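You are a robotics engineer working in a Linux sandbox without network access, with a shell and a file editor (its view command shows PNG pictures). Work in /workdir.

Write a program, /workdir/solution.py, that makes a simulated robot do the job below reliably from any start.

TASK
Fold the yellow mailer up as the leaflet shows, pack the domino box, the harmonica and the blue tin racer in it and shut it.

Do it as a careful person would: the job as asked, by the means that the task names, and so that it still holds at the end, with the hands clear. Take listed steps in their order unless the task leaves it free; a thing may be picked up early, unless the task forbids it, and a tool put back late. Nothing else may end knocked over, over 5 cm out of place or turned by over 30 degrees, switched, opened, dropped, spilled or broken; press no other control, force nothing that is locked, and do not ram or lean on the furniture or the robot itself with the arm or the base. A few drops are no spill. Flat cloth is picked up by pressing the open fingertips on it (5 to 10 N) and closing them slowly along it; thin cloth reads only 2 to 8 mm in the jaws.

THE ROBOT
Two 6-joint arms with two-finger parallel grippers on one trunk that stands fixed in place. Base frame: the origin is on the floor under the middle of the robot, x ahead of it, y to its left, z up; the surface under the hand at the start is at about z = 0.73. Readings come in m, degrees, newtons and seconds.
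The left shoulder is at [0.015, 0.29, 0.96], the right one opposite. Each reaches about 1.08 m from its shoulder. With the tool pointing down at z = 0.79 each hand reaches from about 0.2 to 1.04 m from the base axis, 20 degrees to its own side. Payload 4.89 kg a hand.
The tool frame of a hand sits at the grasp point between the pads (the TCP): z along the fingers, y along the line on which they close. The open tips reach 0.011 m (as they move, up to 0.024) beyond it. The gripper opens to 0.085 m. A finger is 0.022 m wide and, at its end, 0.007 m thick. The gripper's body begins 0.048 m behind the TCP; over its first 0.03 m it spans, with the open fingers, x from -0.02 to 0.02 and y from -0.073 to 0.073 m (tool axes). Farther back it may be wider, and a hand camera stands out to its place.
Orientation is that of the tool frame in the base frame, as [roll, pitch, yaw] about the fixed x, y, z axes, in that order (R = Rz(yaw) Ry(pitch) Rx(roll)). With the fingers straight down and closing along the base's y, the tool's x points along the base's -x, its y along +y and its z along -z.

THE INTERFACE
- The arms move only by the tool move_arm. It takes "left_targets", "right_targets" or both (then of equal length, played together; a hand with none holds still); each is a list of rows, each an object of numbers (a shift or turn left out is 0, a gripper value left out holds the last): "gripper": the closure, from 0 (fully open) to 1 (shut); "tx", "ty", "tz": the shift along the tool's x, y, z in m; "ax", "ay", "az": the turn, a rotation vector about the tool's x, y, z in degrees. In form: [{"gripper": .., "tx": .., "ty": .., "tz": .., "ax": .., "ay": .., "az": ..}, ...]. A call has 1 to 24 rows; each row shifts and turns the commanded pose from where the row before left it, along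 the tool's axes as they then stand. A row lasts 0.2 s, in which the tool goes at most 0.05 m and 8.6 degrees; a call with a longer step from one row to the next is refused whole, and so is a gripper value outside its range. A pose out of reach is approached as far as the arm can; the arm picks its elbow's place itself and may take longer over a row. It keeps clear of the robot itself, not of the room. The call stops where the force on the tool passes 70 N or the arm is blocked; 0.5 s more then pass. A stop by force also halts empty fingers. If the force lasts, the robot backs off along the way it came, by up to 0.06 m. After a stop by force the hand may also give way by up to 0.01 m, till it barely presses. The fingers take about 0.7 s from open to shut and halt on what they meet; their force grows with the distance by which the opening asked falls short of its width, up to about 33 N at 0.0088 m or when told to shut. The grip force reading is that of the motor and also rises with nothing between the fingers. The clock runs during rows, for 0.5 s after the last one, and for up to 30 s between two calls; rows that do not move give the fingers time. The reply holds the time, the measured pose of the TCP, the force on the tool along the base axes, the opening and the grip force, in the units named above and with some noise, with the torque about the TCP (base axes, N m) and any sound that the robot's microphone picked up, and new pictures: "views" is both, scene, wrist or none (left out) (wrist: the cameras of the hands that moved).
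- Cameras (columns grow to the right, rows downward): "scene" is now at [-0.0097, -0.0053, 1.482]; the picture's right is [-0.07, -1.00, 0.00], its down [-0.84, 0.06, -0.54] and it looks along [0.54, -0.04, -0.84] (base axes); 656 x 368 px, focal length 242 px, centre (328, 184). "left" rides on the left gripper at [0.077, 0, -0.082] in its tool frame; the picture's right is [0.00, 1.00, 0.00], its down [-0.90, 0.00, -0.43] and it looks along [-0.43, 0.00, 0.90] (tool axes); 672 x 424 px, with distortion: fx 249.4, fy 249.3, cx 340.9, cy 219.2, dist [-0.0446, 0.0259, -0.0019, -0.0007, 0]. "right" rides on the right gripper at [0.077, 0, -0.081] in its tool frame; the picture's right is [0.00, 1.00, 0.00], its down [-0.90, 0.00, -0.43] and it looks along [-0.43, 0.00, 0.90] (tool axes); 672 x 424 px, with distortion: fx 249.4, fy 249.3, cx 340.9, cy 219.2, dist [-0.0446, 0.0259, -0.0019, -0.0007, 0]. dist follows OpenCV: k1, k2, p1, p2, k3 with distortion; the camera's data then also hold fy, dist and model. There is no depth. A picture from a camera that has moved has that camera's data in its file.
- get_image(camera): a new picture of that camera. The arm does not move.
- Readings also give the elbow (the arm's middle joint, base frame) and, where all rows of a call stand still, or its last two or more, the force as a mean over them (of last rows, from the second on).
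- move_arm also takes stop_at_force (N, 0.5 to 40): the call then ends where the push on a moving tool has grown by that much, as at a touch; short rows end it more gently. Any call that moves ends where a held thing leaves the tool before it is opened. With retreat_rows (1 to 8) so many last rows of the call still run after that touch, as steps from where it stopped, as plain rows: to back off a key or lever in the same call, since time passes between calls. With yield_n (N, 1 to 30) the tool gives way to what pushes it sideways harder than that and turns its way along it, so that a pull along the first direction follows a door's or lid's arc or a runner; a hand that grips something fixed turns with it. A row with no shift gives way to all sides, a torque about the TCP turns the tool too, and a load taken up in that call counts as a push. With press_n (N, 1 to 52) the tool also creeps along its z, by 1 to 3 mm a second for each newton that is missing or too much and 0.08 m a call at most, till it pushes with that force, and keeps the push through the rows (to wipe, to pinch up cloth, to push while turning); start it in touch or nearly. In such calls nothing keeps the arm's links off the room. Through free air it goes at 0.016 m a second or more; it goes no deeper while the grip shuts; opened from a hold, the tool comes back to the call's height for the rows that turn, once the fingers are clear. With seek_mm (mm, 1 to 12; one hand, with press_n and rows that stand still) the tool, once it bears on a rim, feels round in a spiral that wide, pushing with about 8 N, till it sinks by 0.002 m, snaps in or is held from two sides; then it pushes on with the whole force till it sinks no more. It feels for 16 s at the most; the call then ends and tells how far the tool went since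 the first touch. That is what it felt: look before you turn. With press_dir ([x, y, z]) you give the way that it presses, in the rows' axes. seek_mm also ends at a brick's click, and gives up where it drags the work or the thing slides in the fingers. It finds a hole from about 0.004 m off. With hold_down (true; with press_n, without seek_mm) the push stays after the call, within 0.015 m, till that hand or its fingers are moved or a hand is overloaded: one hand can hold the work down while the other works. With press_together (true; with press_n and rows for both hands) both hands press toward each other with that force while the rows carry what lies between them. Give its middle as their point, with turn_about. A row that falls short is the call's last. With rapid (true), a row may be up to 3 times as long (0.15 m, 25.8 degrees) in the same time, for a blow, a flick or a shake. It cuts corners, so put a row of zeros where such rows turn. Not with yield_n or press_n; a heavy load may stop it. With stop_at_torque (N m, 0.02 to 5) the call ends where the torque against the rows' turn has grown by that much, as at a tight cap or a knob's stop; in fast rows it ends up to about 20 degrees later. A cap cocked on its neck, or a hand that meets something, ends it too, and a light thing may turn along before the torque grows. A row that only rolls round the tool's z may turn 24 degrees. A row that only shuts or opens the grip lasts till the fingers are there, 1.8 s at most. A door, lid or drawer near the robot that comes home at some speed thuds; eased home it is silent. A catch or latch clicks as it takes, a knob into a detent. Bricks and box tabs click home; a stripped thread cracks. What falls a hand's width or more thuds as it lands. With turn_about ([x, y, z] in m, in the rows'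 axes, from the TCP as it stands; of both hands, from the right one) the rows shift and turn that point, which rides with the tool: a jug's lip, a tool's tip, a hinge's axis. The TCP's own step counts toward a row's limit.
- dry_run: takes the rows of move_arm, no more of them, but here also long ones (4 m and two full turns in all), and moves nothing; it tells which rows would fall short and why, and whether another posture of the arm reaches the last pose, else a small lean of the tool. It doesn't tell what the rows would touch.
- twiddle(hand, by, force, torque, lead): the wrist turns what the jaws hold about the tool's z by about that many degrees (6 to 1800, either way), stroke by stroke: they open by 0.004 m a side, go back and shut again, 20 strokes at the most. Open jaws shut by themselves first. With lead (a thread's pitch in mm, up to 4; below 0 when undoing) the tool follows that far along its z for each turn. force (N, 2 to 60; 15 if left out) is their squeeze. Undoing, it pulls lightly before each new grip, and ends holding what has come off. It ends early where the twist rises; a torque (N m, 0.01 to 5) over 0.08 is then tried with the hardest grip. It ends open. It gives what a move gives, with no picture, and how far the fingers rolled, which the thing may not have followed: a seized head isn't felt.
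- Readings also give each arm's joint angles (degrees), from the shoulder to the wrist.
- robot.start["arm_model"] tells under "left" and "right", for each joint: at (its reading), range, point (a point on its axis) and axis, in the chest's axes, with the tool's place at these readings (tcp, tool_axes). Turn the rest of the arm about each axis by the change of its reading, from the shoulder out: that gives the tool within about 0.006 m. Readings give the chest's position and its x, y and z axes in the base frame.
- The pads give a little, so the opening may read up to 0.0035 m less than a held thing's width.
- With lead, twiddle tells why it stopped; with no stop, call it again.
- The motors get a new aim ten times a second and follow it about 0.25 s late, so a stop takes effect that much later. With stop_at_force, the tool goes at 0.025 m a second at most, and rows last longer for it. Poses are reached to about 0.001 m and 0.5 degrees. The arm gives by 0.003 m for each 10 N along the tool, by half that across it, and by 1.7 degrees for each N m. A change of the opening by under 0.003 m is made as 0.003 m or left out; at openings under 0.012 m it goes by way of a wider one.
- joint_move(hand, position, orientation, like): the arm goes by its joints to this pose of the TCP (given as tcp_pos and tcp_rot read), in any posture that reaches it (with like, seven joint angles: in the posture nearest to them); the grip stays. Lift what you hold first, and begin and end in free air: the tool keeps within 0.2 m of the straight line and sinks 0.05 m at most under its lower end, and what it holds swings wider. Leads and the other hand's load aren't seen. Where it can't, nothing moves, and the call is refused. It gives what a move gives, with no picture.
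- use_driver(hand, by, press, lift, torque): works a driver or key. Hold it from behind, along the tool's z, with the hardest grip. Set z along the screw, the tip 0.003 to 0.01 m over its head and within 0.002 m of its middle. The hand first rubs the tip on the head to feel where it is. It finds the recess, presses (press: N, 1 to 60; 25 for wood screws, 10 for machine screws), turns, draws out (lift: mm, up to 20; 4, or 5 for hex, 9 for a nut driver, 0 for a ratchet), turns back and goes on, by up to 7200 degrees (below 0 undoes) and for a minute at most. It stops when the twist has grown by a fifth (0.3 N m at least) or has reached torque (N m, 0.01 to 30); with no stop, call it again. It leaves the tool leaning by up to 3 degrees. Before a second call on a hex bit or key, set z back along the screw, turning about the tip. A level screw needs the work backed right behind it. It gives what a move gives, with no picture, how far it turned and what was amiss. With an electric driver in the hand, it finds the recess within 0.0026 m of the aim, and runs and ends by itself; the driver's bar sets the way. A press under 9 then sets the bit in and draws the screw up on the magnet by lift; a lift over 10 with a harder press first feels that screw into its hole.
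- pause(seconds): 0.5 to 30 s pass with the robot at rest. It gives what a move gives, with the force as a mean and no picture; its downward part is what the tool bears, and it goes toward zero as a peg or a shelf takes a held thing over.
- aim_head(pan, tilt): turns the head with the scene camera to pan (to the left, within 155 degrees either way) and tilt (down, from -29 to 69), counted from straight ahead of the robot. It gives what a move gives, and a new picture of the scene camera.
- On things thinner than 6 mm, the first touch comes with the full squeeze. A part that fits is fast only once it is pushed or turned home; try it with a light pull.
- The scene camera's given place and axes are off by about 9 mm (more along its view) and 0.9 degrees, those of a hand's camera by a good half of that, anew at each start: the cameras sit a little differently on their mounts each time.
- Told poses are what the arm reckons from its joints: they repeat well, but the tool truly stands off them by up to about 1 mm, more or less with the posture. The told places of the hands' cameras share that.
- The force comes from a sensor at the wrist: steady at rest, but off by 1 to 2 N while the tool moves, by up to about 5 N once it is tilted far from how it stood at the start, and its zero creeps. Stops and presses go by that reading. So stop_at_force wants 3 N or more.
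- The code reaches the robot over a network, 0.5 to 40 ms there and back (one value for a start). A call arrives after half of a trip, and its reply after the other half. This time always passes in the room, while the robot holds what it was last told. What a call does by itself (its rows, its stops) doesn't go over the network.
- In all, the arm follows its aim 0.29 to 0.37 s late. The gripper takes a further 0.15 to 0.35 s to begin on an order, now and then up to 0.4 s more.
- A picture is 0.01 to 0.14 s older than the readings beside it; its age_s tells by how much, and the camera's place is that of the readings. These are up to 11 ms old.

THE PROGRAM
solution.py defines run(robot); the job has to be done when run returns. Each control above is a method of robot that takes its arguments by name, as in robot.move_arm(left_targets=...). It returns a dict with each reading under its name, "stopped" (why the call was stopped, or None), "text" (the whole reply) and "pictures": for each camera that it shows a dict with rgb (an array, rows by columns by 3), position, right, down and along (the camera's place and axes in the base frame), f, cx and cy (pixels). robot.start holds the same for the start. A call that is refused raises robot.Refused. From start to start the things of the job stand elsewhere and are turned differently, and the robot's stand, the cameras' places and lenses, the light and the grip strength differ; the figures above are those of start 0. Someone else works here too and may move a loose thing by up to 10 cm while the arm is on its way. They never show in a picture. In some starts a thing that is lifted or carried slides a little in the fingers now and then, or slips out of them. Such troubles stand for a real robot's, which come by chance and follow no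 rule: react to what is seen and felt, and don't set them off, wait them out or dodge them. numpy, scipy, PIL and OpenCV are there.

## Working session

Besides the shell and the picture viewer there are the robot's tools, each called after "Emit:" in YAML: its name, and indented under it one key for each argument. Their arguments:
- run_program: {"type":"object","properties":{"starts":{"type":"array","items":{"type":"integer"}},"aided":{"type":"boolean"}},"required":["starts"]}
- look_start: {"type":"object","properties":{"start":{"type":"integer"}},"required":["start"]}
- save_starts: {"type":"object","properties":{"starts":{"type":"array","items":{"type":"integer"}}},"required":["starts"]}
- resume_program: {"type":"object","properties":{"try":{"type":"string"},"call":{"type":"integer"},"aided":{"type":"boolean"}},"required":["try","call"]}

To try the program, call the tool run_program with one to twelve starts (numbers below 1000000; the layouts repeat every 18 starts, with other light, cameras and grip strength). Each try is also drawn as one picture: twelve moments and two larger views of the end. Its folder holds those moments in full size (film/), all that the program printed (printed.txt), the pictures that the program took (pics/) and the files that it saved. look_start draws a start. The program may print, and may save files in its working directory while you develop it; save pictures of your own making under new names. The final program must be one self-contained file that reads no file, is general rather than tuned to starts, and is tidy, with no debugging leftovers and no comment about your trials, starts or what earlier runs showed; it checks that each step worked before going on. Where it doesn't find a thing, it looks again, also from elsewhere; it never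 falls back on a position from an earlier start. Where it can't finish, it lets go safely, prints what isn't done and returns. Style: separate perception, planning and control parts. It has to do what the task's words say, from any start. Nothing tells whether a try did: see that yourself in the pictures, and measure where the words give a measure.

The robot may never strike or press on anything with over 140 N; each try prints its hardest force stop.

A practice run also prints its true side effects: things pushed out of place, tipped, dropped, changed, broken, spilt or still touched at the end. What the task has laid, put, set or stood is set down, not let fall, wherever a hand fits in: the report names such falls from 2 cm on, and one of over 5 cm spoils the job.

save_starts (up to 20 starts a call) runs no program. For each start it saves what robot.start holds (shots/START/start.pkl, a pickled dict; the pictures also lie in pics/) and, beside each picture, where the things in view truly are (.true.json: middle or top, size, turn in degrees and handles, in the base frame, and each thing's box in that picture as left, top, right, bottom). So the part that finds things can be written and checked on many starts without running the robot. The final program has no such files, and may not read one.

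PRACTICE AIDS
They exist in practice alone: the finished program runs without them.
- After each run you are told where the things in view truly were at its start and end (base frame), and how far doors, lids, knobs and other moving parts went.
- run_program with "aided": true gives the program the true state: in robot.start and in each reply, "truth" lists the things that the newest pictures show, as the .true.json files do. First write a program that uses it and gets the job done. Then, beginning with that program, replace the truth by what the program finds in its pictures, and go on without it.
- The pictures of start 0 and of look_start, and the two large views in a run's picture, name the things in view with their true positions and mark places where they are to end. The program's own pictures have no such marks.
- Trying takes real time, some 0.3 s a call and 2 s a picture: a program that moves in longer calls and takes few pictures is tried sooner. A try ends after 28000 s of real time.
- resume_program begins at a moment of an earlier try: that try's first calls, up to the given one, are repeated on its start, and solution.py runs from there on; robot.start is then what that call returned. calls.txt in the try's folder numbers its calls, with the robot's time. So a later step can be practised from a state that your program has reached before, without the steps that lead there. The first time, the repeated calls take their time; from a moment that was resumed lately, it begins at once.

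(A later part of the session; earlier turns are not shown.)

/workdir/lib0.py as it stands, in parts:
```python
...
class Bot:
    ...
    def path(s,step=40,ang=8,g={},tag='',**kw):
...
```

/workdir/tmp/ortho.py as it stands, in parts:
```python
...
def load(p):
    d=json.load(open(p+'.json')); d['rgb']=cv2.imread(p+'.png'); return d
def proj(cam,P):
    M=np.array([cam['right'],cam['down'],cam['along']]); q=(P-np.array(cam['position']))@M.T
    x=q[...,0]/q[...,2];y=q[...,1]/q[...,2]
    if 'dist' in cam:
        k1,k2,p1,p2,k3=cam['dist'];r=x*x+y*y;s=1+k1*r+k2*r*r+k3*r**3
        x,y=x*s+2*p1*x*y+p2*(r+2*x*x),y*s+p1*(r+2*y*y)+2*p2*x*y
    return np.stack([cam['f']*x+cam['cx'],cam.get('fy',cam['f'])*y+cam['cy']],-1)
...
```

```bash
cd /workdir; ls; cat lib0.py; echo ------; cat lib1.py; echo -----; tail -40 solution.py; cat last.sh
```

```text
last.sh
lib0.py
lib1.py
pics
runs
shots
solution.py
start0
tmp
import numpy as np, cv2, pickle, json, time
from scipy.spatial.transform import Rotation as Rot
np.set_printoptions(precision=1,suppress=True,linewidth=200)
def R_of(rpy): return Rot.from_euler('xyz',rpy,degrees=True).as_matrix()
def rpy_of(R): return Rot.from_matrix(R).as_euler('xyz',degrees=True)
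def rot(axis,deg): return Rot.from_rotvec(np.array(axis,float)*deg,degrees=True).as_matrix()
def frame(z,x):
    z=np.array(z,float);z/=np.linalg.norm(z);x=np.array(x,float);x=x-z*(x@z);x/=np.linalg.norm(x)
    return np.column_stack([x,np.cross(z,x),z])
U,V,W=np.eye(3)
sind=lambda a:np.sin(np.radians(a)); cosd=lambda a:np.cos(np.radians(a))
TIP=24.
class Bot:
    """all in the mailer frame, mm; poses are of the point TIP beyond the TCP"""
    def __init__(s,robot,c,yaw):
        s.r=robot; s.last=robot.start; s.setframe(c,yaw); s.cmd={}
        for h in ('left','right'): s.cmd[h]=(np.array(robot.start[h+'_tcp_pos']),R_of(robot.start[h+'_tcp_rot']))
    def setframe(s,c,yaw): s.o=np.array([c[0],c[1],.73]); s.M=rot(W,yaw)
    def toW(s,p,R): Rw=s.M@R; return s.o+s.M@np.array(p,float)/1000-Rw[:,2]*TIP/1000,Rw
    def toM(s,p,R): return s.M.T@(p+R[:,2]*TIP/1000-s.o)*1000,s.M.T@R
    def meas(s,h): return s.toM(np.array(s.last[h+'_tcp_pos']),R_of(s.last[h+'_tcp_rot']))
    def at(s,h): return s.toM(*s.cmd[h])
    def force(s,h): return s.M.T@np.array(s.last[h+'_contact_force'])
    def sync(s,h): s.cmd[h]=(np.array(s.last[h+'_tcp_pos']),R_of(s.last[h+'_tcp_rot']))
    def path(s,step=40,ang=8,g={},tag='',**kw):
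        P={h:kw.pop(h) for h in ('left','right') if h in kw}
        P={h:(w if isinstance(w,list) else [w]) for h,w in P.items()}
        cur={h:s.at(h) for h in P}; rows={h:[] for h in P}
        for i in range(len(next(iter(P.values())))):
            n=1
            for h in P:
                p,R=P[h][i][:2];p=np.array(p,float)
                n=max(n,int(np.ceil(np.linalg.norm(p-cur[h][0])/step-1e-6)),int(np.ceil(np.linalg.norm(Rot.from_matrix(cur[h][1].T@R).as_rotvec(degrees=True))/ang-1e-6)))
            for h in P:
                p,R=P[h][i][:2];p=np.array(p,float);p0,R0=cur[h];rv=Rot.from_matrix(R0.T@R).as_rotvec()
                for k in range(1,n+1):
                    pw,Rw=s.toW(p0+(p-p0)*k/n,R0@Rot.from_rotvec(rv*k/n).as_matrix())
                    a,A=s.cmd[h]; t=A.T@(pw-a); r=Rot.from_matrix(A.T@Rw).as_rotvec(degrees=True)
                    row=dict(zip(['tx','ty','tz','ax','ay','az'],map(float,[*t,*r])))
                    if len(P[h][i])>2: row['gripper']=float(P[h][i][2])
                    rows[h].append(row); s.cmd[h]=(pw,Rw)
                cur[h]=(p,R)
        N=len(rows[h]); views=kw.pop('views',None)
        for i in range(0,N,24):
            if views and i+24>=N: kw['views']=views
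            s.last=s.r.move_arm(**{h+'_targets':rows[h][i:i+24] for h in P},**kw)
            if s.last['stopped']: break
        s.show(P,tag)
        if s.last['stopped'] or 'press_n' in kw:
            for h in P: s.sync(h)
        return s.last
    def show(s,hs=('left','right'),tag=''):
        for h in hs:
            p,R=s.meas(h); c,C=s.at(h)
            print(f"{tag:10s} t={s.last['clock']:.1f} {h[0]} at",p,'err',p-c,'%.1fdeg'%np.linalg.norm(Rot.from_matrix(C.T@R).as_rotvec(degrees=True)),'F',s.force(h),'w %.1f'%(s.last[h+'_gripper_width']*1000),(s.last['stopped'] or '')[:60],s.last.get('sound',''),s.angles())
    watch=()
    def angles(s):
        T={''.join(w[0] for w in x['name'][14:].split()):x['now'] for x in s.last.get('truth',[]) if 'now' in x}
        return ' '.join(f'{k}={T.get(k)}' for k in s.watch)
    def ang(s,k):
        return {''.join(w[0] for w in x['name'][14:].split()):x['now'] for x in s.last.get('truth',[]) if 'now' in x}.get(k)
    def truth(s,*cams):
        T={}
        for c in cams or ['scene']:
            r=s.r.get_image(camera=c)
            tr=r['truth']; tr=tr['things'] if isinstance(tr,dict) else tr
            for x in tr: T[x['name']]=x
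        m=T.get('yellow mailer')
        print('   TRUTH',None if not m else (s.M.T@(np.array(m['centre'])-s.o)*1000,m['yaw'],m['tilt']),{''.join(w[0] for w in n[14:].split()):x['now'] for n,x in T.items() if 'now' in x})
        return T
def true_pose(robot):
    tr=robot.start['truth']; tr=tr['things'] if isinstance(tr,dict) else tr
    m=[x for x in tr if x['name']=='yellow mailer'][0]
    return m['centre'],m['yaw']
------
MAT=-0.3; CARD=2.5
def tool(back,cam):
    return frame(-np.array(back,float),cam)
def lean(tilt,az,cam):
    """tool whose body leans by tilt toward azimuth az (0=+u, 90=+v); camera toward azimuth cam"""
    ax=np.array([-sind(az),cosd(az),0]); return rot(ax,tilt)@frame(-W,[cosd(cam),sind(cam),0])
def corners(R,w=0):
    return np.array([[x,y,0] for x in(-11,11) for y in (-7.5,7.5)])@R.T
def reach(R,n): return (corners(R)@np.array(n,float)).max()
def touch(R,pt,n):
    """tip pose that puts the closed tip's foremost edge along n on the plane through pt"""
    n=np.array(n,float); C=corners(R); d=C@n; w=np.exp((d-d.max())/.5); c=(C*w[:,None]).sum(0)/w.sum()
    return (np.array(pt,float)-c,R)
def hold(b,h,u,v,R,N=30,above=None):
    z=MAT+CARD+reach(R,-W)
    b.path(**{h:[(above if above is not None else np.array([u,v,z])-R[:,2]*90,R,1),((u,v,z+6),R)]},tag='hold')
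    d=-W*.72+R[:,2]*.28; d=d/-d[2]
    b.path(**{h:[((u,v,z),R),(np.array([u,v,z])+d*N/2.9,R)]},step=4,tag='hold')
def unhold(b,h,back=90):
    p,_=b.meas(h); R=b.at(h)[1]; q=p+W*6
    b.path(**{h:[(p,R),(q,R),(q-R[:,2]*back,R)]},tag='unhold')
def pry(b,h,hinge,out,L,R,top=80,N=15,shrink=0):
    """friction lift; hinge: point on the hinge (u,v); out: unit direction to the edge"""
    hinge=np.array([hinge[0],hinge[1],MAT]); out=np.array(out,float); e=reach(R,-out)
    p=hinge+out*(L+e)
    b.path(**{h:[(p+out*6+W*30,R,1),(p+out*6+W*4,R)]},tag='pry')
    p=p-W*.5
    b.path(**{h:[(p+out*6,R),(p+out*2,R),(p-out*2.5,R)]},step=3,tag='pry')
    c=2.5
    for k in range(4):
        f=b.force(h)@out
        if abs(f-N)<2.5: break
        c+=np.clip((N-f)/2.8,-3,4); b.path(**{h:(p-out*c,R)},step=3,tag='pry')
    r=L-c; n=int(np.ceil(top/9))
    arc=[(hinge+out*(e+(r-shrink*a/top)*cosd(a))+W*(r-shrink*a/top)*sind(a),R) for a in np.linspace(0,top,n+1)[1:]]
    b.path(**{h:arc},tag='arc')
def refit(b,cams=('scene',)):
    T=b.truth(*cams); P=[];Q=[]
    for n,q in {'back wall':(0,61.5),'front wall':(0,-61.5),'left outer wall':(-103.2,0),'right outer wall':(103.2,0)}.items():
        if 'yellow mailer '+n in T: P.append(T['yellow mailer '+n]['pivot'][:2]);Q.append(q)
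    m=T.get('yellow mailer')
    if m is None: print('no truth for the mailer'); return
    P.append(m['centre'][:2]);Q.append((0,0)); P=np.array(P);Q=np.array(Q)/1000
    p=P-P.mean(0);q=Q-Q.mean(0); a=np.radians(m['yaw'])
    s=(q[:,0]*p[:,1]-q[:,1]*p[:,0]).sum()+.003*np.sin(a); c=(q*p).sum()+.003*np.cos(a); yaw=np.degrees(np.arctan2(s,c))
    b.setframe(P.mean(0)-rot(W,yaw)[:2,:2]@Q.mean(0),yaw)

def grip(w): return float(np.clip(1-w/85,0,1))
def ext(w): return 24.2-(11+np.sqrt(57.5**2-(w/2-5.5)**2)-44)
def front_wall(b,dwell=(30,)):
    RR=lean(0,0,-90)
    hold(b,'left',30,45,lean(35,115,115),N=35)
    b.path(right=[((30,-145,100),RR,1)])
    pry(b,'right',(30,-61.5),-V,65,RR)
    p,_=b.meas('right')
    b.path(right=[(p+[0,-2,10],RR),(p+[0,-70,10],RR)],tag='free')
    b.path(right=[((30,-150,20),RR),((30,-100,35),RR)],step=15)
    def at(a,r=52): return (np.array([30,-61.5-r*cosd(a)-1.25*sind(a)-11,1.25+r*sind(a)]),RR)
    for dw in dwell:
        b.path(right=[at(x) for x in np.linspace(70,140,8)],tag=f'over',step=12)
        while dw>0: b.last=b.r.pause(seconds=min(dw,30)); dw-=30
        b.show(['right'])
        b.path(right=[at(x) for x in np.linspace(140,70,5)[1:]]+[((30,-110,50),RR)],tag='back',step=20)
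    b.path(right=((60,-110,130),RR))
    unhold(b,'left')
def back_wall(b,dwell=30):
    RH=lean(30,-150,180); RP=lean(0,0,0)
    b.path(right=((200,0,170),lean(0,0,-40)))
    hold(b,'left',0,185,RH,N=35)
    b.path(right=[((100,270,150),RP),((0,300,100),RP)],views='scene')
    pry(b,'right',(0,246),V,58,RP,top=86)
    p,_=b.meas('right')
    b.path(right=[(p+[0,2,12],RP),(p+[0,20,40],RP)],tag='free')
    unhold(b,'left')
    hold(b,'left',-150,-15,lean(35,180,180),N=35,above=(-200,-15,130))
    def pin(th,psi,along=24,dr=0):
        c=np.array([0,61.5,1])+(184.6+dr)*np.array([0,cosd(th),sind(th)]); f=np.array([0,cosd(psi),sind(psi)])
        return (c+f*along,tool(f,U))
    b.path(right=[(*pin(0,62,90),grip(52)),pin(0,62,24)],views='both',tag='straddle')
    b.path(right=[(*pin(0,62,24),1)],tag='pinch')
    for ths in ((8,16,24),(35,50,65,80,95),(110,125,138)):
        b.path(right=[pin(t,62+53*max(0,t-24)/114,dr=3*t/138) for t in ths],step=20,tag='lift',views='scene')
    b.last=b.r.pause(seconds=dwell); b.show()
    b.path(right=[pin(t,p) for t,p in ((120,108),(100,98),(80,90))],step=25)
    b.path(right=[(*pin(80,90),grip(50)),pin(80,90,80)],views='scene')
    unhold(b,'left')
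-----
    pry(b,'right',(30,-61.5),-V,65,RR)
    p,_=b.meas('right')
    b.path(right=[(p+[0,-2,10],RR),(p+[0,-70,10],RR)],tag='free')
    b.path(right=[((30,-150,20),RR),((30,-100,35),RR)],step=15)
    def at(a,r=52): return (np.array([30,-61.5-r*cosd(a)-1.25*sind(a)-11,1.25+r*sind(a)]),RR)
    for dw in dwell:
        b.path(right=[at(x) for x in np.linspace(70,140,8)],tag=f'over',step=12)
        while dw>0: b.last=b.r.pause(seconds=min(dw,30)); dw-=30
        b.show(['right'])
        b.path(right=[at(x) for x in np.linspace(140,70,5)[1:]]+[((30,-110,50),RR)],tag='back',step=20)
    b.path(right=((60,-110,130),RR))
    unhold(b,'left')
def back_wall(b,dwell=30):
    RH=lean(30,-150,180); RP=lean(0,0,0)
    b.path(right=((200,0,170),lean(0,0,-40)))
    hold(b,'left',0,185,RH,N=35)
    b.path(right=[((100,270,150),RP),((0,300,100),RP)],views='scene')
    pry(b,'right',(0,246),V,58,RP,top=86)
    p,_=b.meas('right')
    b.path(right=[(p+[0,2,12],RP),(p+[0,20,40],RP)],tag='free')
    unhold(b,'left')
    hold(b,'left',-150,-15,lean(35,180,180),N=35,above=(-200,-15,130))
    def pin(th,psi,along=24,dr=0):
        c=np.array([0,61.5,1])+(184.6+dr)*np.array([0,cosd(th),sind(th)]); f=np.array([0,cosd(psi),sind(psi)])
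        return (c+f*along,tool(f,U))
    b.path(right=[(*pin(0,62,90),grip(52)),pin(0,62,24)],views='both',tag='straddle')
    b.path(right=[(*pin(0,62,24),1)],tag='pinch')
    for ths in ((8,16,24),(35,50,65,80,95),(110,125,138)):
        b.path(right=[pin(t,62+53*max(0,t-24)/114,dr=3*t/138) for t in ths],step=20,tag='lift',views='scene')
    b.last=b.r.pause(seconds=dwell); b.show()
    b.path(right=[pin(t,p) for t,p in ((120,108),(100,98),(80,90))],step=25)
    b.path(right=[(*pin(80,90),grip(50)),pin(80,90,80)],views='scene')
    unhold(b,'left')
def run(robot):
    b=Bot(robot,*true_pose(robot)); b.watch=['fw','bw','l','tf','low']; refit(b)
    b.path(right=((200,-140,150),lean(0,0,-90),1))
    front_wall(b,(2,6,12,30,60))
    refit(b)
    back_wall(b)
    refit(b,('scene','left','right'))
#!/bin/bash
cat $(ls -d /workdir/runs/* | sort -V | tail -1)/printed.txt | cut -c1-${2:-170} | head -${1:-200}
```

View /workdir/start0/pics/000_scene.png

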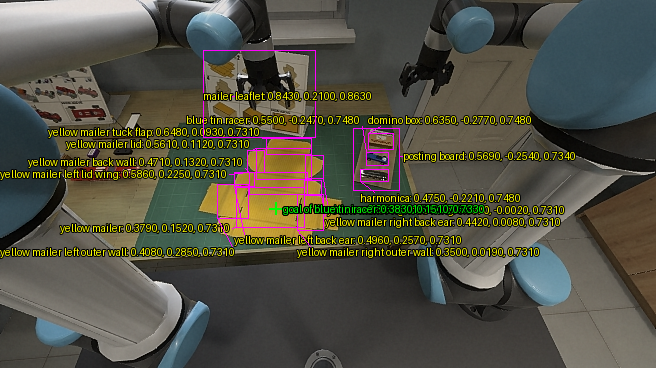

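```bash
cd /workdir; cat runs/009_start12/printed.txt | cut -c1-190 | sed -n 25,70p; cat runs/009_start12/calls.txt | cut -c1-260 | sed -n 28,50p; ls runs/009_start12 runs/009_start12/film
```

```text
           t=154.2 r at [ 30.2 -33.2  36.7] err [0.2 0.3 2. ] 0.1deg F [-0.  -4.6  4.5] w 0.0   fw=137.0 bw=0.1 l=-0.1 tf=None low=0.1
back       t=155.8 r at [  30.2 -109.5   50.6] err [0.2 0.5 0.6] 0.2deg F [ 0.3  0.1 -0.3] w 0.0   fw=81.5 bw=0.1 l=-0.1 tf=None low=0.1
           t=157.1 r at [  60.6 -109.4  130.6] err [0.6 0.6 0.6] 0.2deg F [ 0.1 -0.5  0.2] w 0.0   fw=81.5 bw=0.1 l=-0.1 tf=None low=0.1
unhold     t=158.7 l at [ 8.7 93.9 88.9] err [ 0.  -0.5  0.5] 0.1deg F [ 0.4 -0.4  0.9] w 0.0   fw=81.5 bw=0.1 l=-0.1 tf=0.0 low=0.1
   TRUTH (array([0.6, 3.1, 1. ]), -91.0, 0) {'bw': 0.1, 'l': -0.1, 'fw': 81.5, 'rfe': -0.9, 'rbe': 0.1, 'lbe': 0.1, 'rlw': 0.0, 'llw': -0.0, 'row': 0.2, 'low': 0.1, 'tf': 0.0}
           t=161.6 r at [200.   -0.2 170.3] err [-0.  -0.2  0.3] 0.4deg F [-0.2 -0.4  0.3] w 0.0   fw=81.5 bw=0.1 l=-0.1 tf=None low=None
hold       t=164.7 l at [  0.1 184.8  14.9] err [ 0.1 -0.2  0.1] 0.4deg F [1.  0.6 0.2] w 0.0   fw=None bw=0.1 l=-0.1 tf=0.0 low=None
hold       t=166.5 l at [  0.1 184.6   7.1] err [-1.4 -1.3 10.3] 0.5deg F [-0.9 -5.  22.9] w 0.0   fw=None bw=-0.0 l=0.0 tf=0.0 low=None
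           t=169.2 r at [ 56.  282.  128.4] err [ 56.  -18.   28.4] 0.2deg F [-0.5 -0.4  0.5] w 0.0   fw=None bw=-0.0 l=0.0 tf=0.1 low=0.1
pry        t=171.4 r at [ 56.6 300.3  32.9] err [ 56.6 -17.2  29.2] 0.3deg F [ 0.  -0.5  0.4] w 0.0   fw=None bw=-0.0 l=0.0 tf=0.1 low=0.1
pry        t=174.1 r at [ 55.6 292.4  27.7] err [ 55.6 -16.6  28.5] 0.3deg F [-0.1 -0.3  1. ] w 0.0   fw=None bw=-0.0 l=0.0 tf=0.1 low=0.1
pry        t=175.1 r at [ 56.2 288.3  27.5] err [ 56.2 -16.7  28.3] 0.2deg F [ 0.  -0.9  0.6] w 0.0   fw=None bw=-0.0 l=0.0 tf=0.1 low=0.1
pry        t=176.2 r at [ 55.4 284.6  27.1] err [ 55.4 -16.4  27.9] 0.3deg F [ 0.2 -0.5 -0.1] w 0.0   fw=None bw=-0.0 l=0.0 tf=0.1 low=0.1
pry        t=177.2 r at [ 56.  280.6  28. ] err [ 56.  -16.4  28.8] 0.3deg F [-0.1 -0.4 -0.2] w 0.0   fw=None bw=-0.0 l=0.0 tf=0.1 low=0.1
pry        t=178.2 r at [ 55.4 276.5  27.4] err [ 55.4 -16.5  28.2] 0.2deg F [-0.3 -0.6  0.1] w 0.0   fw=None bw=-0.0 l=0.0 tf=0.1 low=0.1
arc        t=180.9 r at [ 56.1 239.7  67.1] err [ 56.1 -16.6  28. ] 0.3deg F [-0.   0.2  0.4] w 0.0   fw=None bw=-0.0 l=0.0 tf=0.1 low=0.1
free       t=182.3 r at [112.5 242.3 134.9] err [ 56.4 -17.4  27.8] 0.3deg F [ 0.1 -0.2  0.2] w 0.0   fw=81.5 bw=-0.0 l=0.0 tf=0.1 low=0.1
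unhold     t=183.9 l at [-38.8 161.2  90.7] err [-0.1 -1.1 -0.3] 0.3deg F [ 1.3  0.8 -0.2] w 0.0   fw=81.5 bw=-0.0 l=0.0 tf=0.1 low=0.1
hold       t=186.8 l at [-149.7  -15.7   14.8] err [ 0.3 -0.7  0.3] 0.4deg F [1.  0.5 0.1] w 0.0   fw=81.5 bw=-0.0 l=0.0 tf=0.1 low=0.1
hold       t=188.6 l at [-150.   -15.5    8.3] err [-2.1 -0.5 11.8] 0.6deg F [-0.7 -7.2 39.5] w 0.0   fw=81.5 bw=-0.0 l=0.0 tf=0.1 low=-0.2
straddle   t=190.3 r at [ 90.7 252.8 123.8] err [ 90.7  -4.5 101.7] 17.0deg F [-0.7 -1.1  0.4] w 52.6   fw=81.5 bw=-0.0 l=0.0 tf=0.1 low=-0.2
pinch      t=192.0 r at [ 89.8 253.2 123.9] err [ 89.8  -4.2 101.7] 17.1deg F [-0.1 -1.3  0.2] w 0.0   fw=81.5 bw=-0.0 l=0.0 tf=0.1 low=-0.2
lift       t=193.8 r at [ 90.1 216.4 191. ] err [ 90.1 -25.5  93.5] 17.1deg F [-0.9 -1.2 -0.2] w 0.0   fw=81.5 bw=-0.0 l=0.0 tf=0.1 low=-0.2
lift       t=197.3 r at [ 90.8  -6.9 241.8] err [ 90.8 -50.   31. ] 16.9deg F [0.3 1.1 0.5] w 0.0   fw=81.5 bw=-0.0 l=0.0 tf=None low=-0.2
lift       t=199.7 r at [  90.5 -114.7  143. ] err [ 90.5 -26.7  -5.2] 16.9deg F [1.3 0.9 0.9] w 0.0   fw=81.5 bw=-0.0 l=None tf=None low=-0.2
           t=230.2 l at [-149.9  -14.5    8.4] err [-2.   0.5 11.9] 0.7deg F [ 0.6 -4.5 39. ] w 0.0   fw=81.4 bw=-0.0 l=None tf=None low=-0.2
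           t=230.2 r at [  90.5 -114.5  143.1] err [ 90.5 -26.5  -5.1] 16.9deg F [1.2 1.2 1. ] w 0.0   fw=81.4 bw=-0.0 l=None tf=None low=-0.2
           t=232.7 r at [ 91.3  42.  252.6] err [ 91.3 -51.5  45.8] 16.8deg F [-0.1 -0.1  0.1] w 0.0   fw=81.4 bw=-0.0 l=0.0 tf=None low=-0.2
           t=234.5 r at [ 91.   26.1 306. ] err [ 91.  -67.5  43.2] 16.9deg F [0.6 0.4 0.7] w 49.7   fw=81.4 bw=-0.0 l=0.0 tf=None low=-0.2
unhold     t=236.2 l at [-201.8  -14.3   88.7] err [-0.3  0.1  0.6] 0.3deg F [ 1.2 -0.2  0. ] w 0.0   fw=81.4 bw=-0.0 l=0.0 tf=None low=-0.0
   TRUTH (array([-0.2,  0.6,  2. ]), -91.0, 0) {'liw': 0.0, 'lwt': 1.2, 'lfe': -0.9, 'low': -0.0, 'lbe': 0.1, 'fw': 81.4, 'llw': 0.1, 'bw': -0.0, 'rfe': -0.9, 'l': 0.0, 'row': 0.1}
28 157.1 s move_arm
29 158.7 s move_arm
30 158.7 s get_image
31 161.6 s move_arm
32 164.7 s move_arm
33 166.5 s move_arm
34 169.2 s move_arm
35 171.4 s move_arm
36 174.1 s move_arm
37 175.1 s move_arm
38 176.2 s move_arm
39 177.2 s move_arm
40 178.2 s move_arm
41 180.9 s move_arm
42 182.3 s move_arm
43 183.9 s move_arm
44 186.8 s move_arm
45 188.6 s move_arm
46 190.3 s move_arm
47 192.0 s move_arm
48 193.8 s move_arm
49 197.3 s move_arm
50 199.7 s move_arm
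runs/009_start12:
calls.txt
film
film.png
pics
printed.txt
solution.py

runs/009_start12/film:
00_0s.png
01_8s.png
02_19s.png
03_31s.png
04_54s.png
05_124s.png
06_169s.png
07_189s.png
08_194s.png
09_200s.png
10_235s.png
11_236s.png
```

```bash
cd /workdir; python3 -c "
import pickle,json
s=pickle.load(open('shots/12/start.pkl','rb'))
print(s.keys())
print(json.dumps(s['arm_model'],default=lambda x:x.tolist())[:3000])
print(s.get('text'))
"; cat tmp/ortho.py; python3 -c "
import json
d=json.load(open('/workdir/shots/12/pics/000_scene.true.json'))
d=d['things'] if isinstance(d,dict) else d
for x in d: print(x)
"
```

```text
dict_keys(['stopped', 'text', 'clock', 'left_tcp_pos', 'left_tcp_rot', 'left_contact_force', 'left_torque', 'left_gripper_width', 'left_gripper_force', 'left_joint angles', 'left_elbow', 'right_tcp_pos', 'right_tcp_rot', 'right_contact_force', 'right_torque', 'right_gripper_width', 'right_gripper_force', 'right_joint angles', 'right_elbow', 'chest position', 'chest axes', 'head pan, tilt', 'pictures', 'arm_model'])
{"left": {"at": [-2.71, 17.66, 0.0, 83.82, 101.48, 90.01, -2.72], "range": [[-170.0, 170.0], [-95.0, 112.0], [0.0, 0.0], [2.0, 164.0], [-66.0, 273.0], [-170.0, 170.0], [-175.0, 175.0]], "point": [[0.06, 0.42, 0.0], [0.0665, 0.2822, 0.0], [0.0665, 0.2822, 0.0], [0.1891, 0.4191, 0.405], [0.5729, 0.4372, 0.327], [0.5789, 0.3104, 0.327], [0.6788, 0.3151, 0.227]], "axis": [[0.0, 0.0, -1.0], [-0.0472, 0.9989, 0.0], [0.0, 0.0, 0.0], [-0.0472, 0.9989, 0.0], [0.0472, -0.9989, 0.0], [0.9989, 0.0472, 0.0001], [-0.0001, -0.0002, 1.0]], "slides": [false, false, false, false, false, false, false], "tcp": [0.6788, 0.3152, 0.0849], "tool_axes": [[-1.0, 0.0003, -0.0001], [0.0003, 1.0, 0.0002], [0.0001, 0.0002, -1.0]]}, "right": {"at": [4.09, 17.9, 0.0, 82.25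, 100.16, 90.12, 3.9], "range": [[-170.0, 170.0], [-95.0, 112.0], [0.0, 0.0], [2.0, 164.0], [-66.0, 273.0], [-170.0, 170.0], [-175.0, 175.0]], "point": [[0.06, -0.42, 0.0], [0.0502, -0.2824, 0.0], [0.0502, -0.2824, 0.0], [0.1898, -0.4037, 0.4044], [0.5747, -0.3762, 0.3353], [0.5656, -0.2495, 0.3353], [0.6654, -0.2426, 0.2353]], "axis": [[0.0, 0.0, 1.0], [-0.0713, 0.9975, 0.0], [0.0, 0.0, 0.0], [-0.0713, 0.9975, 0.0], [0.0713, -0.9975, 0.0], [-0.9975, -0.0713, 0.0], [0.0002, -0.0021, -1.0]], "slides": [false, false, false, false, false, false, false], "tcp": [0.6654, -0.2429, 0.0933], "tool_axes": [[-1.0, -0.0034, -0.0002], [-0.0034, 1.0, -0.0021], [0.0002, -0.0021, -1.0]]}}
clock: 0.0
left_tcp_pos: [0.6787, 0.3151, 1.0447]
left_tcp_rot: [-180.0, 0.0, -180.0]
left_contact_force: [0.0, 0.0, 0.0]
left_torque: [0.0, 0.0, 0.0]
left_gripper_width: 0.0853
left_gripper_force: 0.1
left_joint angles: [-2.7, 17.7, 0.0, 83.8, 101.5, 90.0, -2.7]
left_elbow: [0.189, 0.4191, 1.3649]
right_tcp_pos: [0.6655, -0.2429, 1.0532]
right_tcp_rot: [-179.9, 0.0, -179.8]
right_contact_force: [0.0, 0.0, 0.0]
right_torque: [0.0, 0.0, 0.0]
right_gripper_width: 0.0853
right_gripper_force: 0.2
right_joint angles: [4.1, 17.9, 0.0, 82.3, 100.2, 90.1, 3.9]
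right_elbow: [0.19, -0.404, 1.3641]
chest position: [-0.0, -0.0001, 0.9601]
chest axes: [[1.0, 0.0, 0.0], [0.0, 1.0, 0.0], [0.0, 0.0, 1.0]]
head pan, tilt: [5.7, 58.1]
import cv2,json,numpy as np
def load(p):
    d=json.load(open(p+'.json')); d['rgb']=cv2.imread(p+'.png'); return d
def proj(cam,P):
    M=np.array([cam['right'],cam['down'],cam['along']]); q=(P-np.array(cam['position']))@M.T
    x=q[...,0]/q[...,2];y=q[...,1]/q[...,2]
    if 'dist' in cam:
        k1,k2,p1,p2,k3=cam['dist'];r=x*x+y*y;s=1+k1*r+k2*r*r+k3*r**3
        x,y=x*s+2*p1*x*y+p2*(r+2*x*x),y*s+p1*(r+2*y*y)+2*p2*x*y
    return np.stack([cam['f']*x+cam['cx'],cam.get('fy',cam['f'])*y+cam['cy']],-1)
def ortho(cam,c,yaw,ur,vr,s,z):
    a=np.radians(yaw);u=np.array([np.cos(a),np.sin(a),0]);v=np.array([-np.sin(a),np.cos(a),0])
    U,V=np.meshgrid(np.arange(ur[0],ur[1],1/s),np.arange(vr[1],vr[0],-1/s))
    P=np.array([c[0],c[1],z])+U[...,None]*u/1000+V[...,None]*v/1000
    px=proj(cam,P).astype(np.float32)
    im=cv2.remap(cam['rgb'],px[...,0],px[...,1],cv2.INTER_CUBIC)
    for x in range(int(np.ceil(ur[0]/10))*10,ur[1],10):
        for y in range(int(np.ceil(vr[0]/10))*10,vr[1],10):
            p=(int((x-ur[0])*s),int((vr[1]-y)*s)); cv2.circle(im,p,2 if x%50==0 and y%50==0 else 1,(255,0,0),-1)
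            if x%50==0 and y%50==0: cv2.putText(im,f'{x},{y}',p,0,.4,(0,0,200))
    return im
if __name__=='__main__':
    d='runs/002_start0/pics/'
    cv2.imwrite('tmp/a.png',ortho(load(d+'004_left'),(.379,.152),-102,(-260,260),(-140,90),3.7,.733))
    cv2.imwrite('tmp/b.png',ortho(load(d+'006_left'),(.379,.152),-102,(-180,180),(40,320),4.5,.733))
{'name': 'yellow mailer', 'centre': [0.499, 0.193, 0.731], 'size': [0.206, 0.123, 0.003], 'yaw': -91.0, 'tilt': 0, 'foot_top_z': [0.73, 0.733], 'box': [249, 148, 323, 187]}
{'name': 'domino box', 'centre': [0.557, -0.182, 0.748], 'size': [0.096, 0.05, 0.02], 'yaw': 93.0, 'tilt': 0, 'foot_top_z': [0.738, 0.758], 'box': [394, 149, 428, 167]}
{'name': 'yellow mailer inside', 'top': [0.503, 0.193, 0.733], 'size': [0.162, 0.096], 'yaw': -91.0}
{'name': 'harmonica', 'centre': [0.387, -0.182, 0.748], 'size': [0.102, 0.028, 0.021], 'yaw': 94.0, 'tilt': 0, 'foot_top_z': [0.738, 0.759], 'box': [395, 201, 433, 213]}
{'name': 'blue tin racer', 'centre': [0.467, -0.182, 0.748], 'size': [0.085, 0.036, 0.02], 'yaw': 84.0, 'tilt': 0, 'foot_top_z': [0.738, 0.758], 'box': [397, 175, 427, 191]}
{'name': 'yellow mailer left lid wing', 'centre': [0.688, 0.307, 0.731], 'handles': [[0.701, 0.33, 0.731]], 'moves': 'turns', 'axis': [1.0, -0.01, 0.0], 'pivot': [0.685, 0.283, 0.731], 'now': 0.0, 'shut_open': [90.0, 0.0], 'box': [254, 108, 274, 133]}
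{'name': 'yellow mailer left back ear', 'centre': [0.594, 0.319, 0.731], 'handles': [[0.59, 0.341, 0.731]], 'moves': 'turns', 'axis': [1.0, -0.01, 0.0], 'pivot': [0.595, 0.292, 0.731], 'now': 0.0, 'shut_open': [90.0, 0.0], 'box': [243, 133, 264, 148]}
{'name': 'yellow mailer lid', 'centre': [0.685, 0.191, 0.731], 'moves': 'turns', 'axis': [-0.01, -1.0, 0.0], 'pivot': [0.625, 0.192, 0.731], 'now': -0.0, 'shut_open': [90.0, 0.0], 'box': [267, 107, 326, 137]}
{'name': 'yellow mailer back wall', 'centre': [0.593, 0.192, 0.731], 'moves': 'turns', 'axis': [-0.01, -1.0, 0.0], 'pivot': [0.56, 0.193, 0.731], 'now': -0.0, 'shut_open': [90.0, 0.0], 'box': [260, 133, 324, 153]}
{'name': 'yellow mailer tuck flap', 'centre': [0.774, 0.189, 0.731], 'handles': [[0.795, 0.189, 0.731]], 'moves': 'turns', 'axis': [-0.01, -1.0, 0.0], 'pivot': [0.745, 0.19, 0.731], 'now': -0.0, 'shut_open': [90.0, 0.0], 'box': [276, 96, 326, 111]}
{'name': 'yellow mailer left outer wall', 'centre': [0.501, 0.329, 0.731], 'moves': 'turns', 'axis': [1.0, -0.01, 0.0], 'pivot': [0.501, 0.297, 0.731], 'now': 0.0, 'shut_open': [90.0, 0.0], 'box': [228, 146, 259, 181]}
{'name': 'yellow mailer left wall top', 'centre': [0.502, 0.365, 0.731], 'moves': 'turns', 'axis': [1.0, -0.01, 0.0], 'pivot': [0.501, 0.362, 0.731], 'now': 0.0, 'shut_open': [90.0, 0.0], 'box': [226, 147, 238, 178]}
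{'name': 'mailer leaflet', 'centre': [0.956, 0.237, 0.863], 'size': [0.42, 0.193, 0.265], 'yaw': -105.0, 'tilt': 0, 'foot_top_z': [0.73, 0.995], 'box': [235, 0, 357, 99]}
{'name': 'yellow mailer left inner wall', 'centre': [0.502, 0.401, 0.731], 'handles': [[0.502, 0.425, 0.731]], 'moves': 'turns', 'axis': [1.0, -0.01, 0.0], 'pivot': [0.502, 0.368, 0.731], 'now': 0.0, 'shut_open': [90.0, 0.0], 'box': [206, 146, 236, 177]}
{'name': 'posting board', 'centre': [0.487, -0.182, 0.734], 'size': [0.14, 0.28, 0.008], 'yaw': 90.0, 'tilt': 0, 'foot_top_z': [0.73, 0.738], 'box': [387, 141, 439, 225]}
{'name': 'yellow mailer right lid wing', 'centre': [0.685, 0.074, 0.731], 'handles': [[0.697, 0.05, 0.731]], 'moves': 'turns', 'axis': [-1.0, 0.01, 0.0], 'pivot': [0.682, 0.099, 0.731], 'now': 0.0, 'shut_open': [90.0, 0.0], 'box': [322, 113, 341, 137]}
```

```bash
cd /workdir; cat tmp/lay.py | head -40; python3 - <<'E'
import json,glob,pickle,numpy as np
for s in range(18):
    T={}
    for f in glob.glob(f'shots/{s}/pics/*.true.json'):
        d=json.load(open(f)); d=d['things'] if isinstance(d,dict) else d
        for x in d: T[x['name']]=x
    m=T['yellow mailer']; a=np.radians(m['yaw']); M=np.array([[np.cos(a),-np.sin(a)],[np.sin(a),np.cos(a)]])
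    def rel(n):
        x=T.get(n)
        return None if not x else (list((M.T@(np.array(x['centre'][:2])-m['centre'][:2])*1000).round().astype(int).tolist()),int(x['yaw']-m['yaw']))
    st=pickle.load(open(f'shots/{s}/start.pkl','rb'))
    print(s,m['centre'][:2],m['yaw'],'board',T['posting board']['centre'][:2],rel('posting board'),'leaf',rel('mailer leaflet'),'chest',st['chest position'],[n for n in T if 'mailer' not in n and n not in('posting board','harmonica','domino box','blue tin racer')])
E
```

```text
import json,pickle,numpy as np,cv2,sys
sys.path.insert(0,'tmp')
from ortho import *
tiles=[]
for i in range(18):
    T={}
    for c in ['scene','left','right']:
        for x in json.load(open(f'shots/{i}/pics/000_{c}.true.json'))['things']: T[x['name']]=x
    m=T['yellow mailer']; c=np.array(m['centre']); a=np.radians(m['yaw']); R=np.array([[np.cos(a),np.sin(a)],[-np.sin(a),np.cos(a)]])
    s=''
    for n in ['mailer leaflet','posting board']:
        if n in T: s+=f" {n[-7:]} {np.round(R@(np.array(T[n]['centre'][:2])-c[:2])*1000)} {T[n]['yaw']-m['yaw']:.0f}"
    print(i,m['centre'][:2],m['yaw'],'robot',np.round(R@(-c[:2])*1000),s)
    cam=load(f'shots/{i}/pics/000_scene')
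    U,V=np.meshgrid(np.arange(-450,600,3.3),np.arange(520,-250,-3.3))
    P=np.zeros(U.shape+(3,));P[...,:2]=c[:2]+np.stack([U,V],-1)@R/1000;P[...,2]=.731
    px=proj(cam,P).astype(np.float32); im=cv2.remap(cam['rgb'],px[...,0],px[...,1],cv2.INTER_CUBIC); cv2.putText(im,str(i),(5,20),0,.7,(0,0,255),2); tiles.append(im)
cv2.imwrite('tmp/a.png',np.vstack([np.hstack(tiles[k:k+6]) for k in (0,6,12)]))
0 [0.379, 0.152] -102.0 board [0.569, -0.254] ([358, 270], 173) leaf ([-153, 442], -5) chest [0.0001, 0.0001, 0.96] []Traceback (most recent call last):
  File "<stdin>", line 12, in <module>
KeyError: 'posting board'
```

```bash
cd /workdir; cat > tmp/lay2.py <<'E'
import json,pickle,numpy as np,cv2,sys
sys.path.insert(0,'tmp')
from ortho import *
tiles=[]
for i in range(18):
    T={}
    for c in ['scene','left','right']:
        for x in json.load(open(f'shots/{i}/pics/000_{c}.true.json'))['things']: T[x['name']]=x
    m=T['yellow mailer']
    print(i,m['centre'][:2],m['yaw'],*[(n[-7:],T[n]['centre'][:2],T[n]['yaw']) for n in ['mailer leaflet','posting board'] if n in T])
    cam=load(f'shots/{i}/pics/000_scene')
    s=4.
    Y,X=np.meshgrid(np.arange(640,-600,-s),np.arange(1150,100,-s))
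    P=np.stack([X/1000,Y/1000,X*0+.731],-1)
    px=proj(cam,P).astype(np.float32); im=cv2.remap(cam['rgb'],px[...,0],px[...,1],cv2.INTER_CUBIC); cv2.putText(im,str(i),(5,20),0,.7,(0,0,255),2)
    for x in range(200,1100,200):
        for y in range(-400,600,200): cv2.circle(im,(int((640-y)/s),int((1150-x)/s)),3 if (x,y)==(400,0) else 1,(0,0,255),-1)
    tiles.append(im)
cv2.imwrite('tmp/a.png',np.vstack([np.hstack(tiles[k:k+6]) for k in (0,6,12)]))
E
python3 tmp/lay2.py
```

```text
0 [0.379, 0.152] -102.0 ('leaflet', [0.843, 0.21], -107.0) ('g board', [0.569, -0.254], 71.0)
1 [0.379, 0.093] -67.0 ('leaflet', [0.877, -0.059], -94.0)
2 [0.412, 0.2] -100.0 ('leaflet', [0.899, 0.173], -87.0) ('g board', [0.61, -0.16], 59.0)
3 [0.439, 0.201] -104.0 ('leaflet', [0.896, 0.171], -80.0) ('g board', [0.616, -0.192], -67.0)
4 [0.517, 0.148] -83.0 ('g board', [0.653, -0.198], 122.0)
5 [0.409, 0.246] -53.0 ('g board', [0.51, -0.125], -180.0)
6 [0.455, 0.099] -93.0
7 [0.416, 0.045] -75.0 ('leaflet', [0.899, 0.099], -86.0) ('g board', [0.534, -0.326], 103.0)
8 [0.422, 0.094] -80.0 ('g board', [0.578, -0.26], -74.0)
9 [0.359, 0.112] -83.0 ('leaflet', [0.836, -0.038], -104.0) ('g board', [0.386, -0.281], 98.0)
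10 [0.393, 0.2] -102.0 ('leaflet', [0.928, 0.193], -100.0) ('g board', [0.61, -0.159], -93.0)
11 [0.428, 0.097] -99.0 ('g board', [0.595, -0.278], -110.0)
12 [0.499, 0.193] -91.0 ('leaflet', [0.956, 0.237], -105.0) ('g board', [0.487, -0.182], 90.0)
13 [0.406, 0.19] -68.0 ('leaflet', [0.9, 0.06], -104.0) ('g board', [0.542, -0.175], -67.0)
14 [0.44, 0.213] -91.0 ('leaflet', [0.902, 0.213], -85.0) ('g board', [0.607, -0.173], -58.0)
15 [0.346, 0.202] -74.0 ('leaflet', [0.834, 0.18], -103.0) ('g board', [0.43, -0.118], 108.0)
16 [0.69, 0.215] -130.0 ('leaflet', [0.969, -0.27], -124.0) ('g board', [0.516, -0.143], -147.0)
17 [0.417, 0.101] -89.0 ('g board', [0.522, -0.213], -91.0)
```

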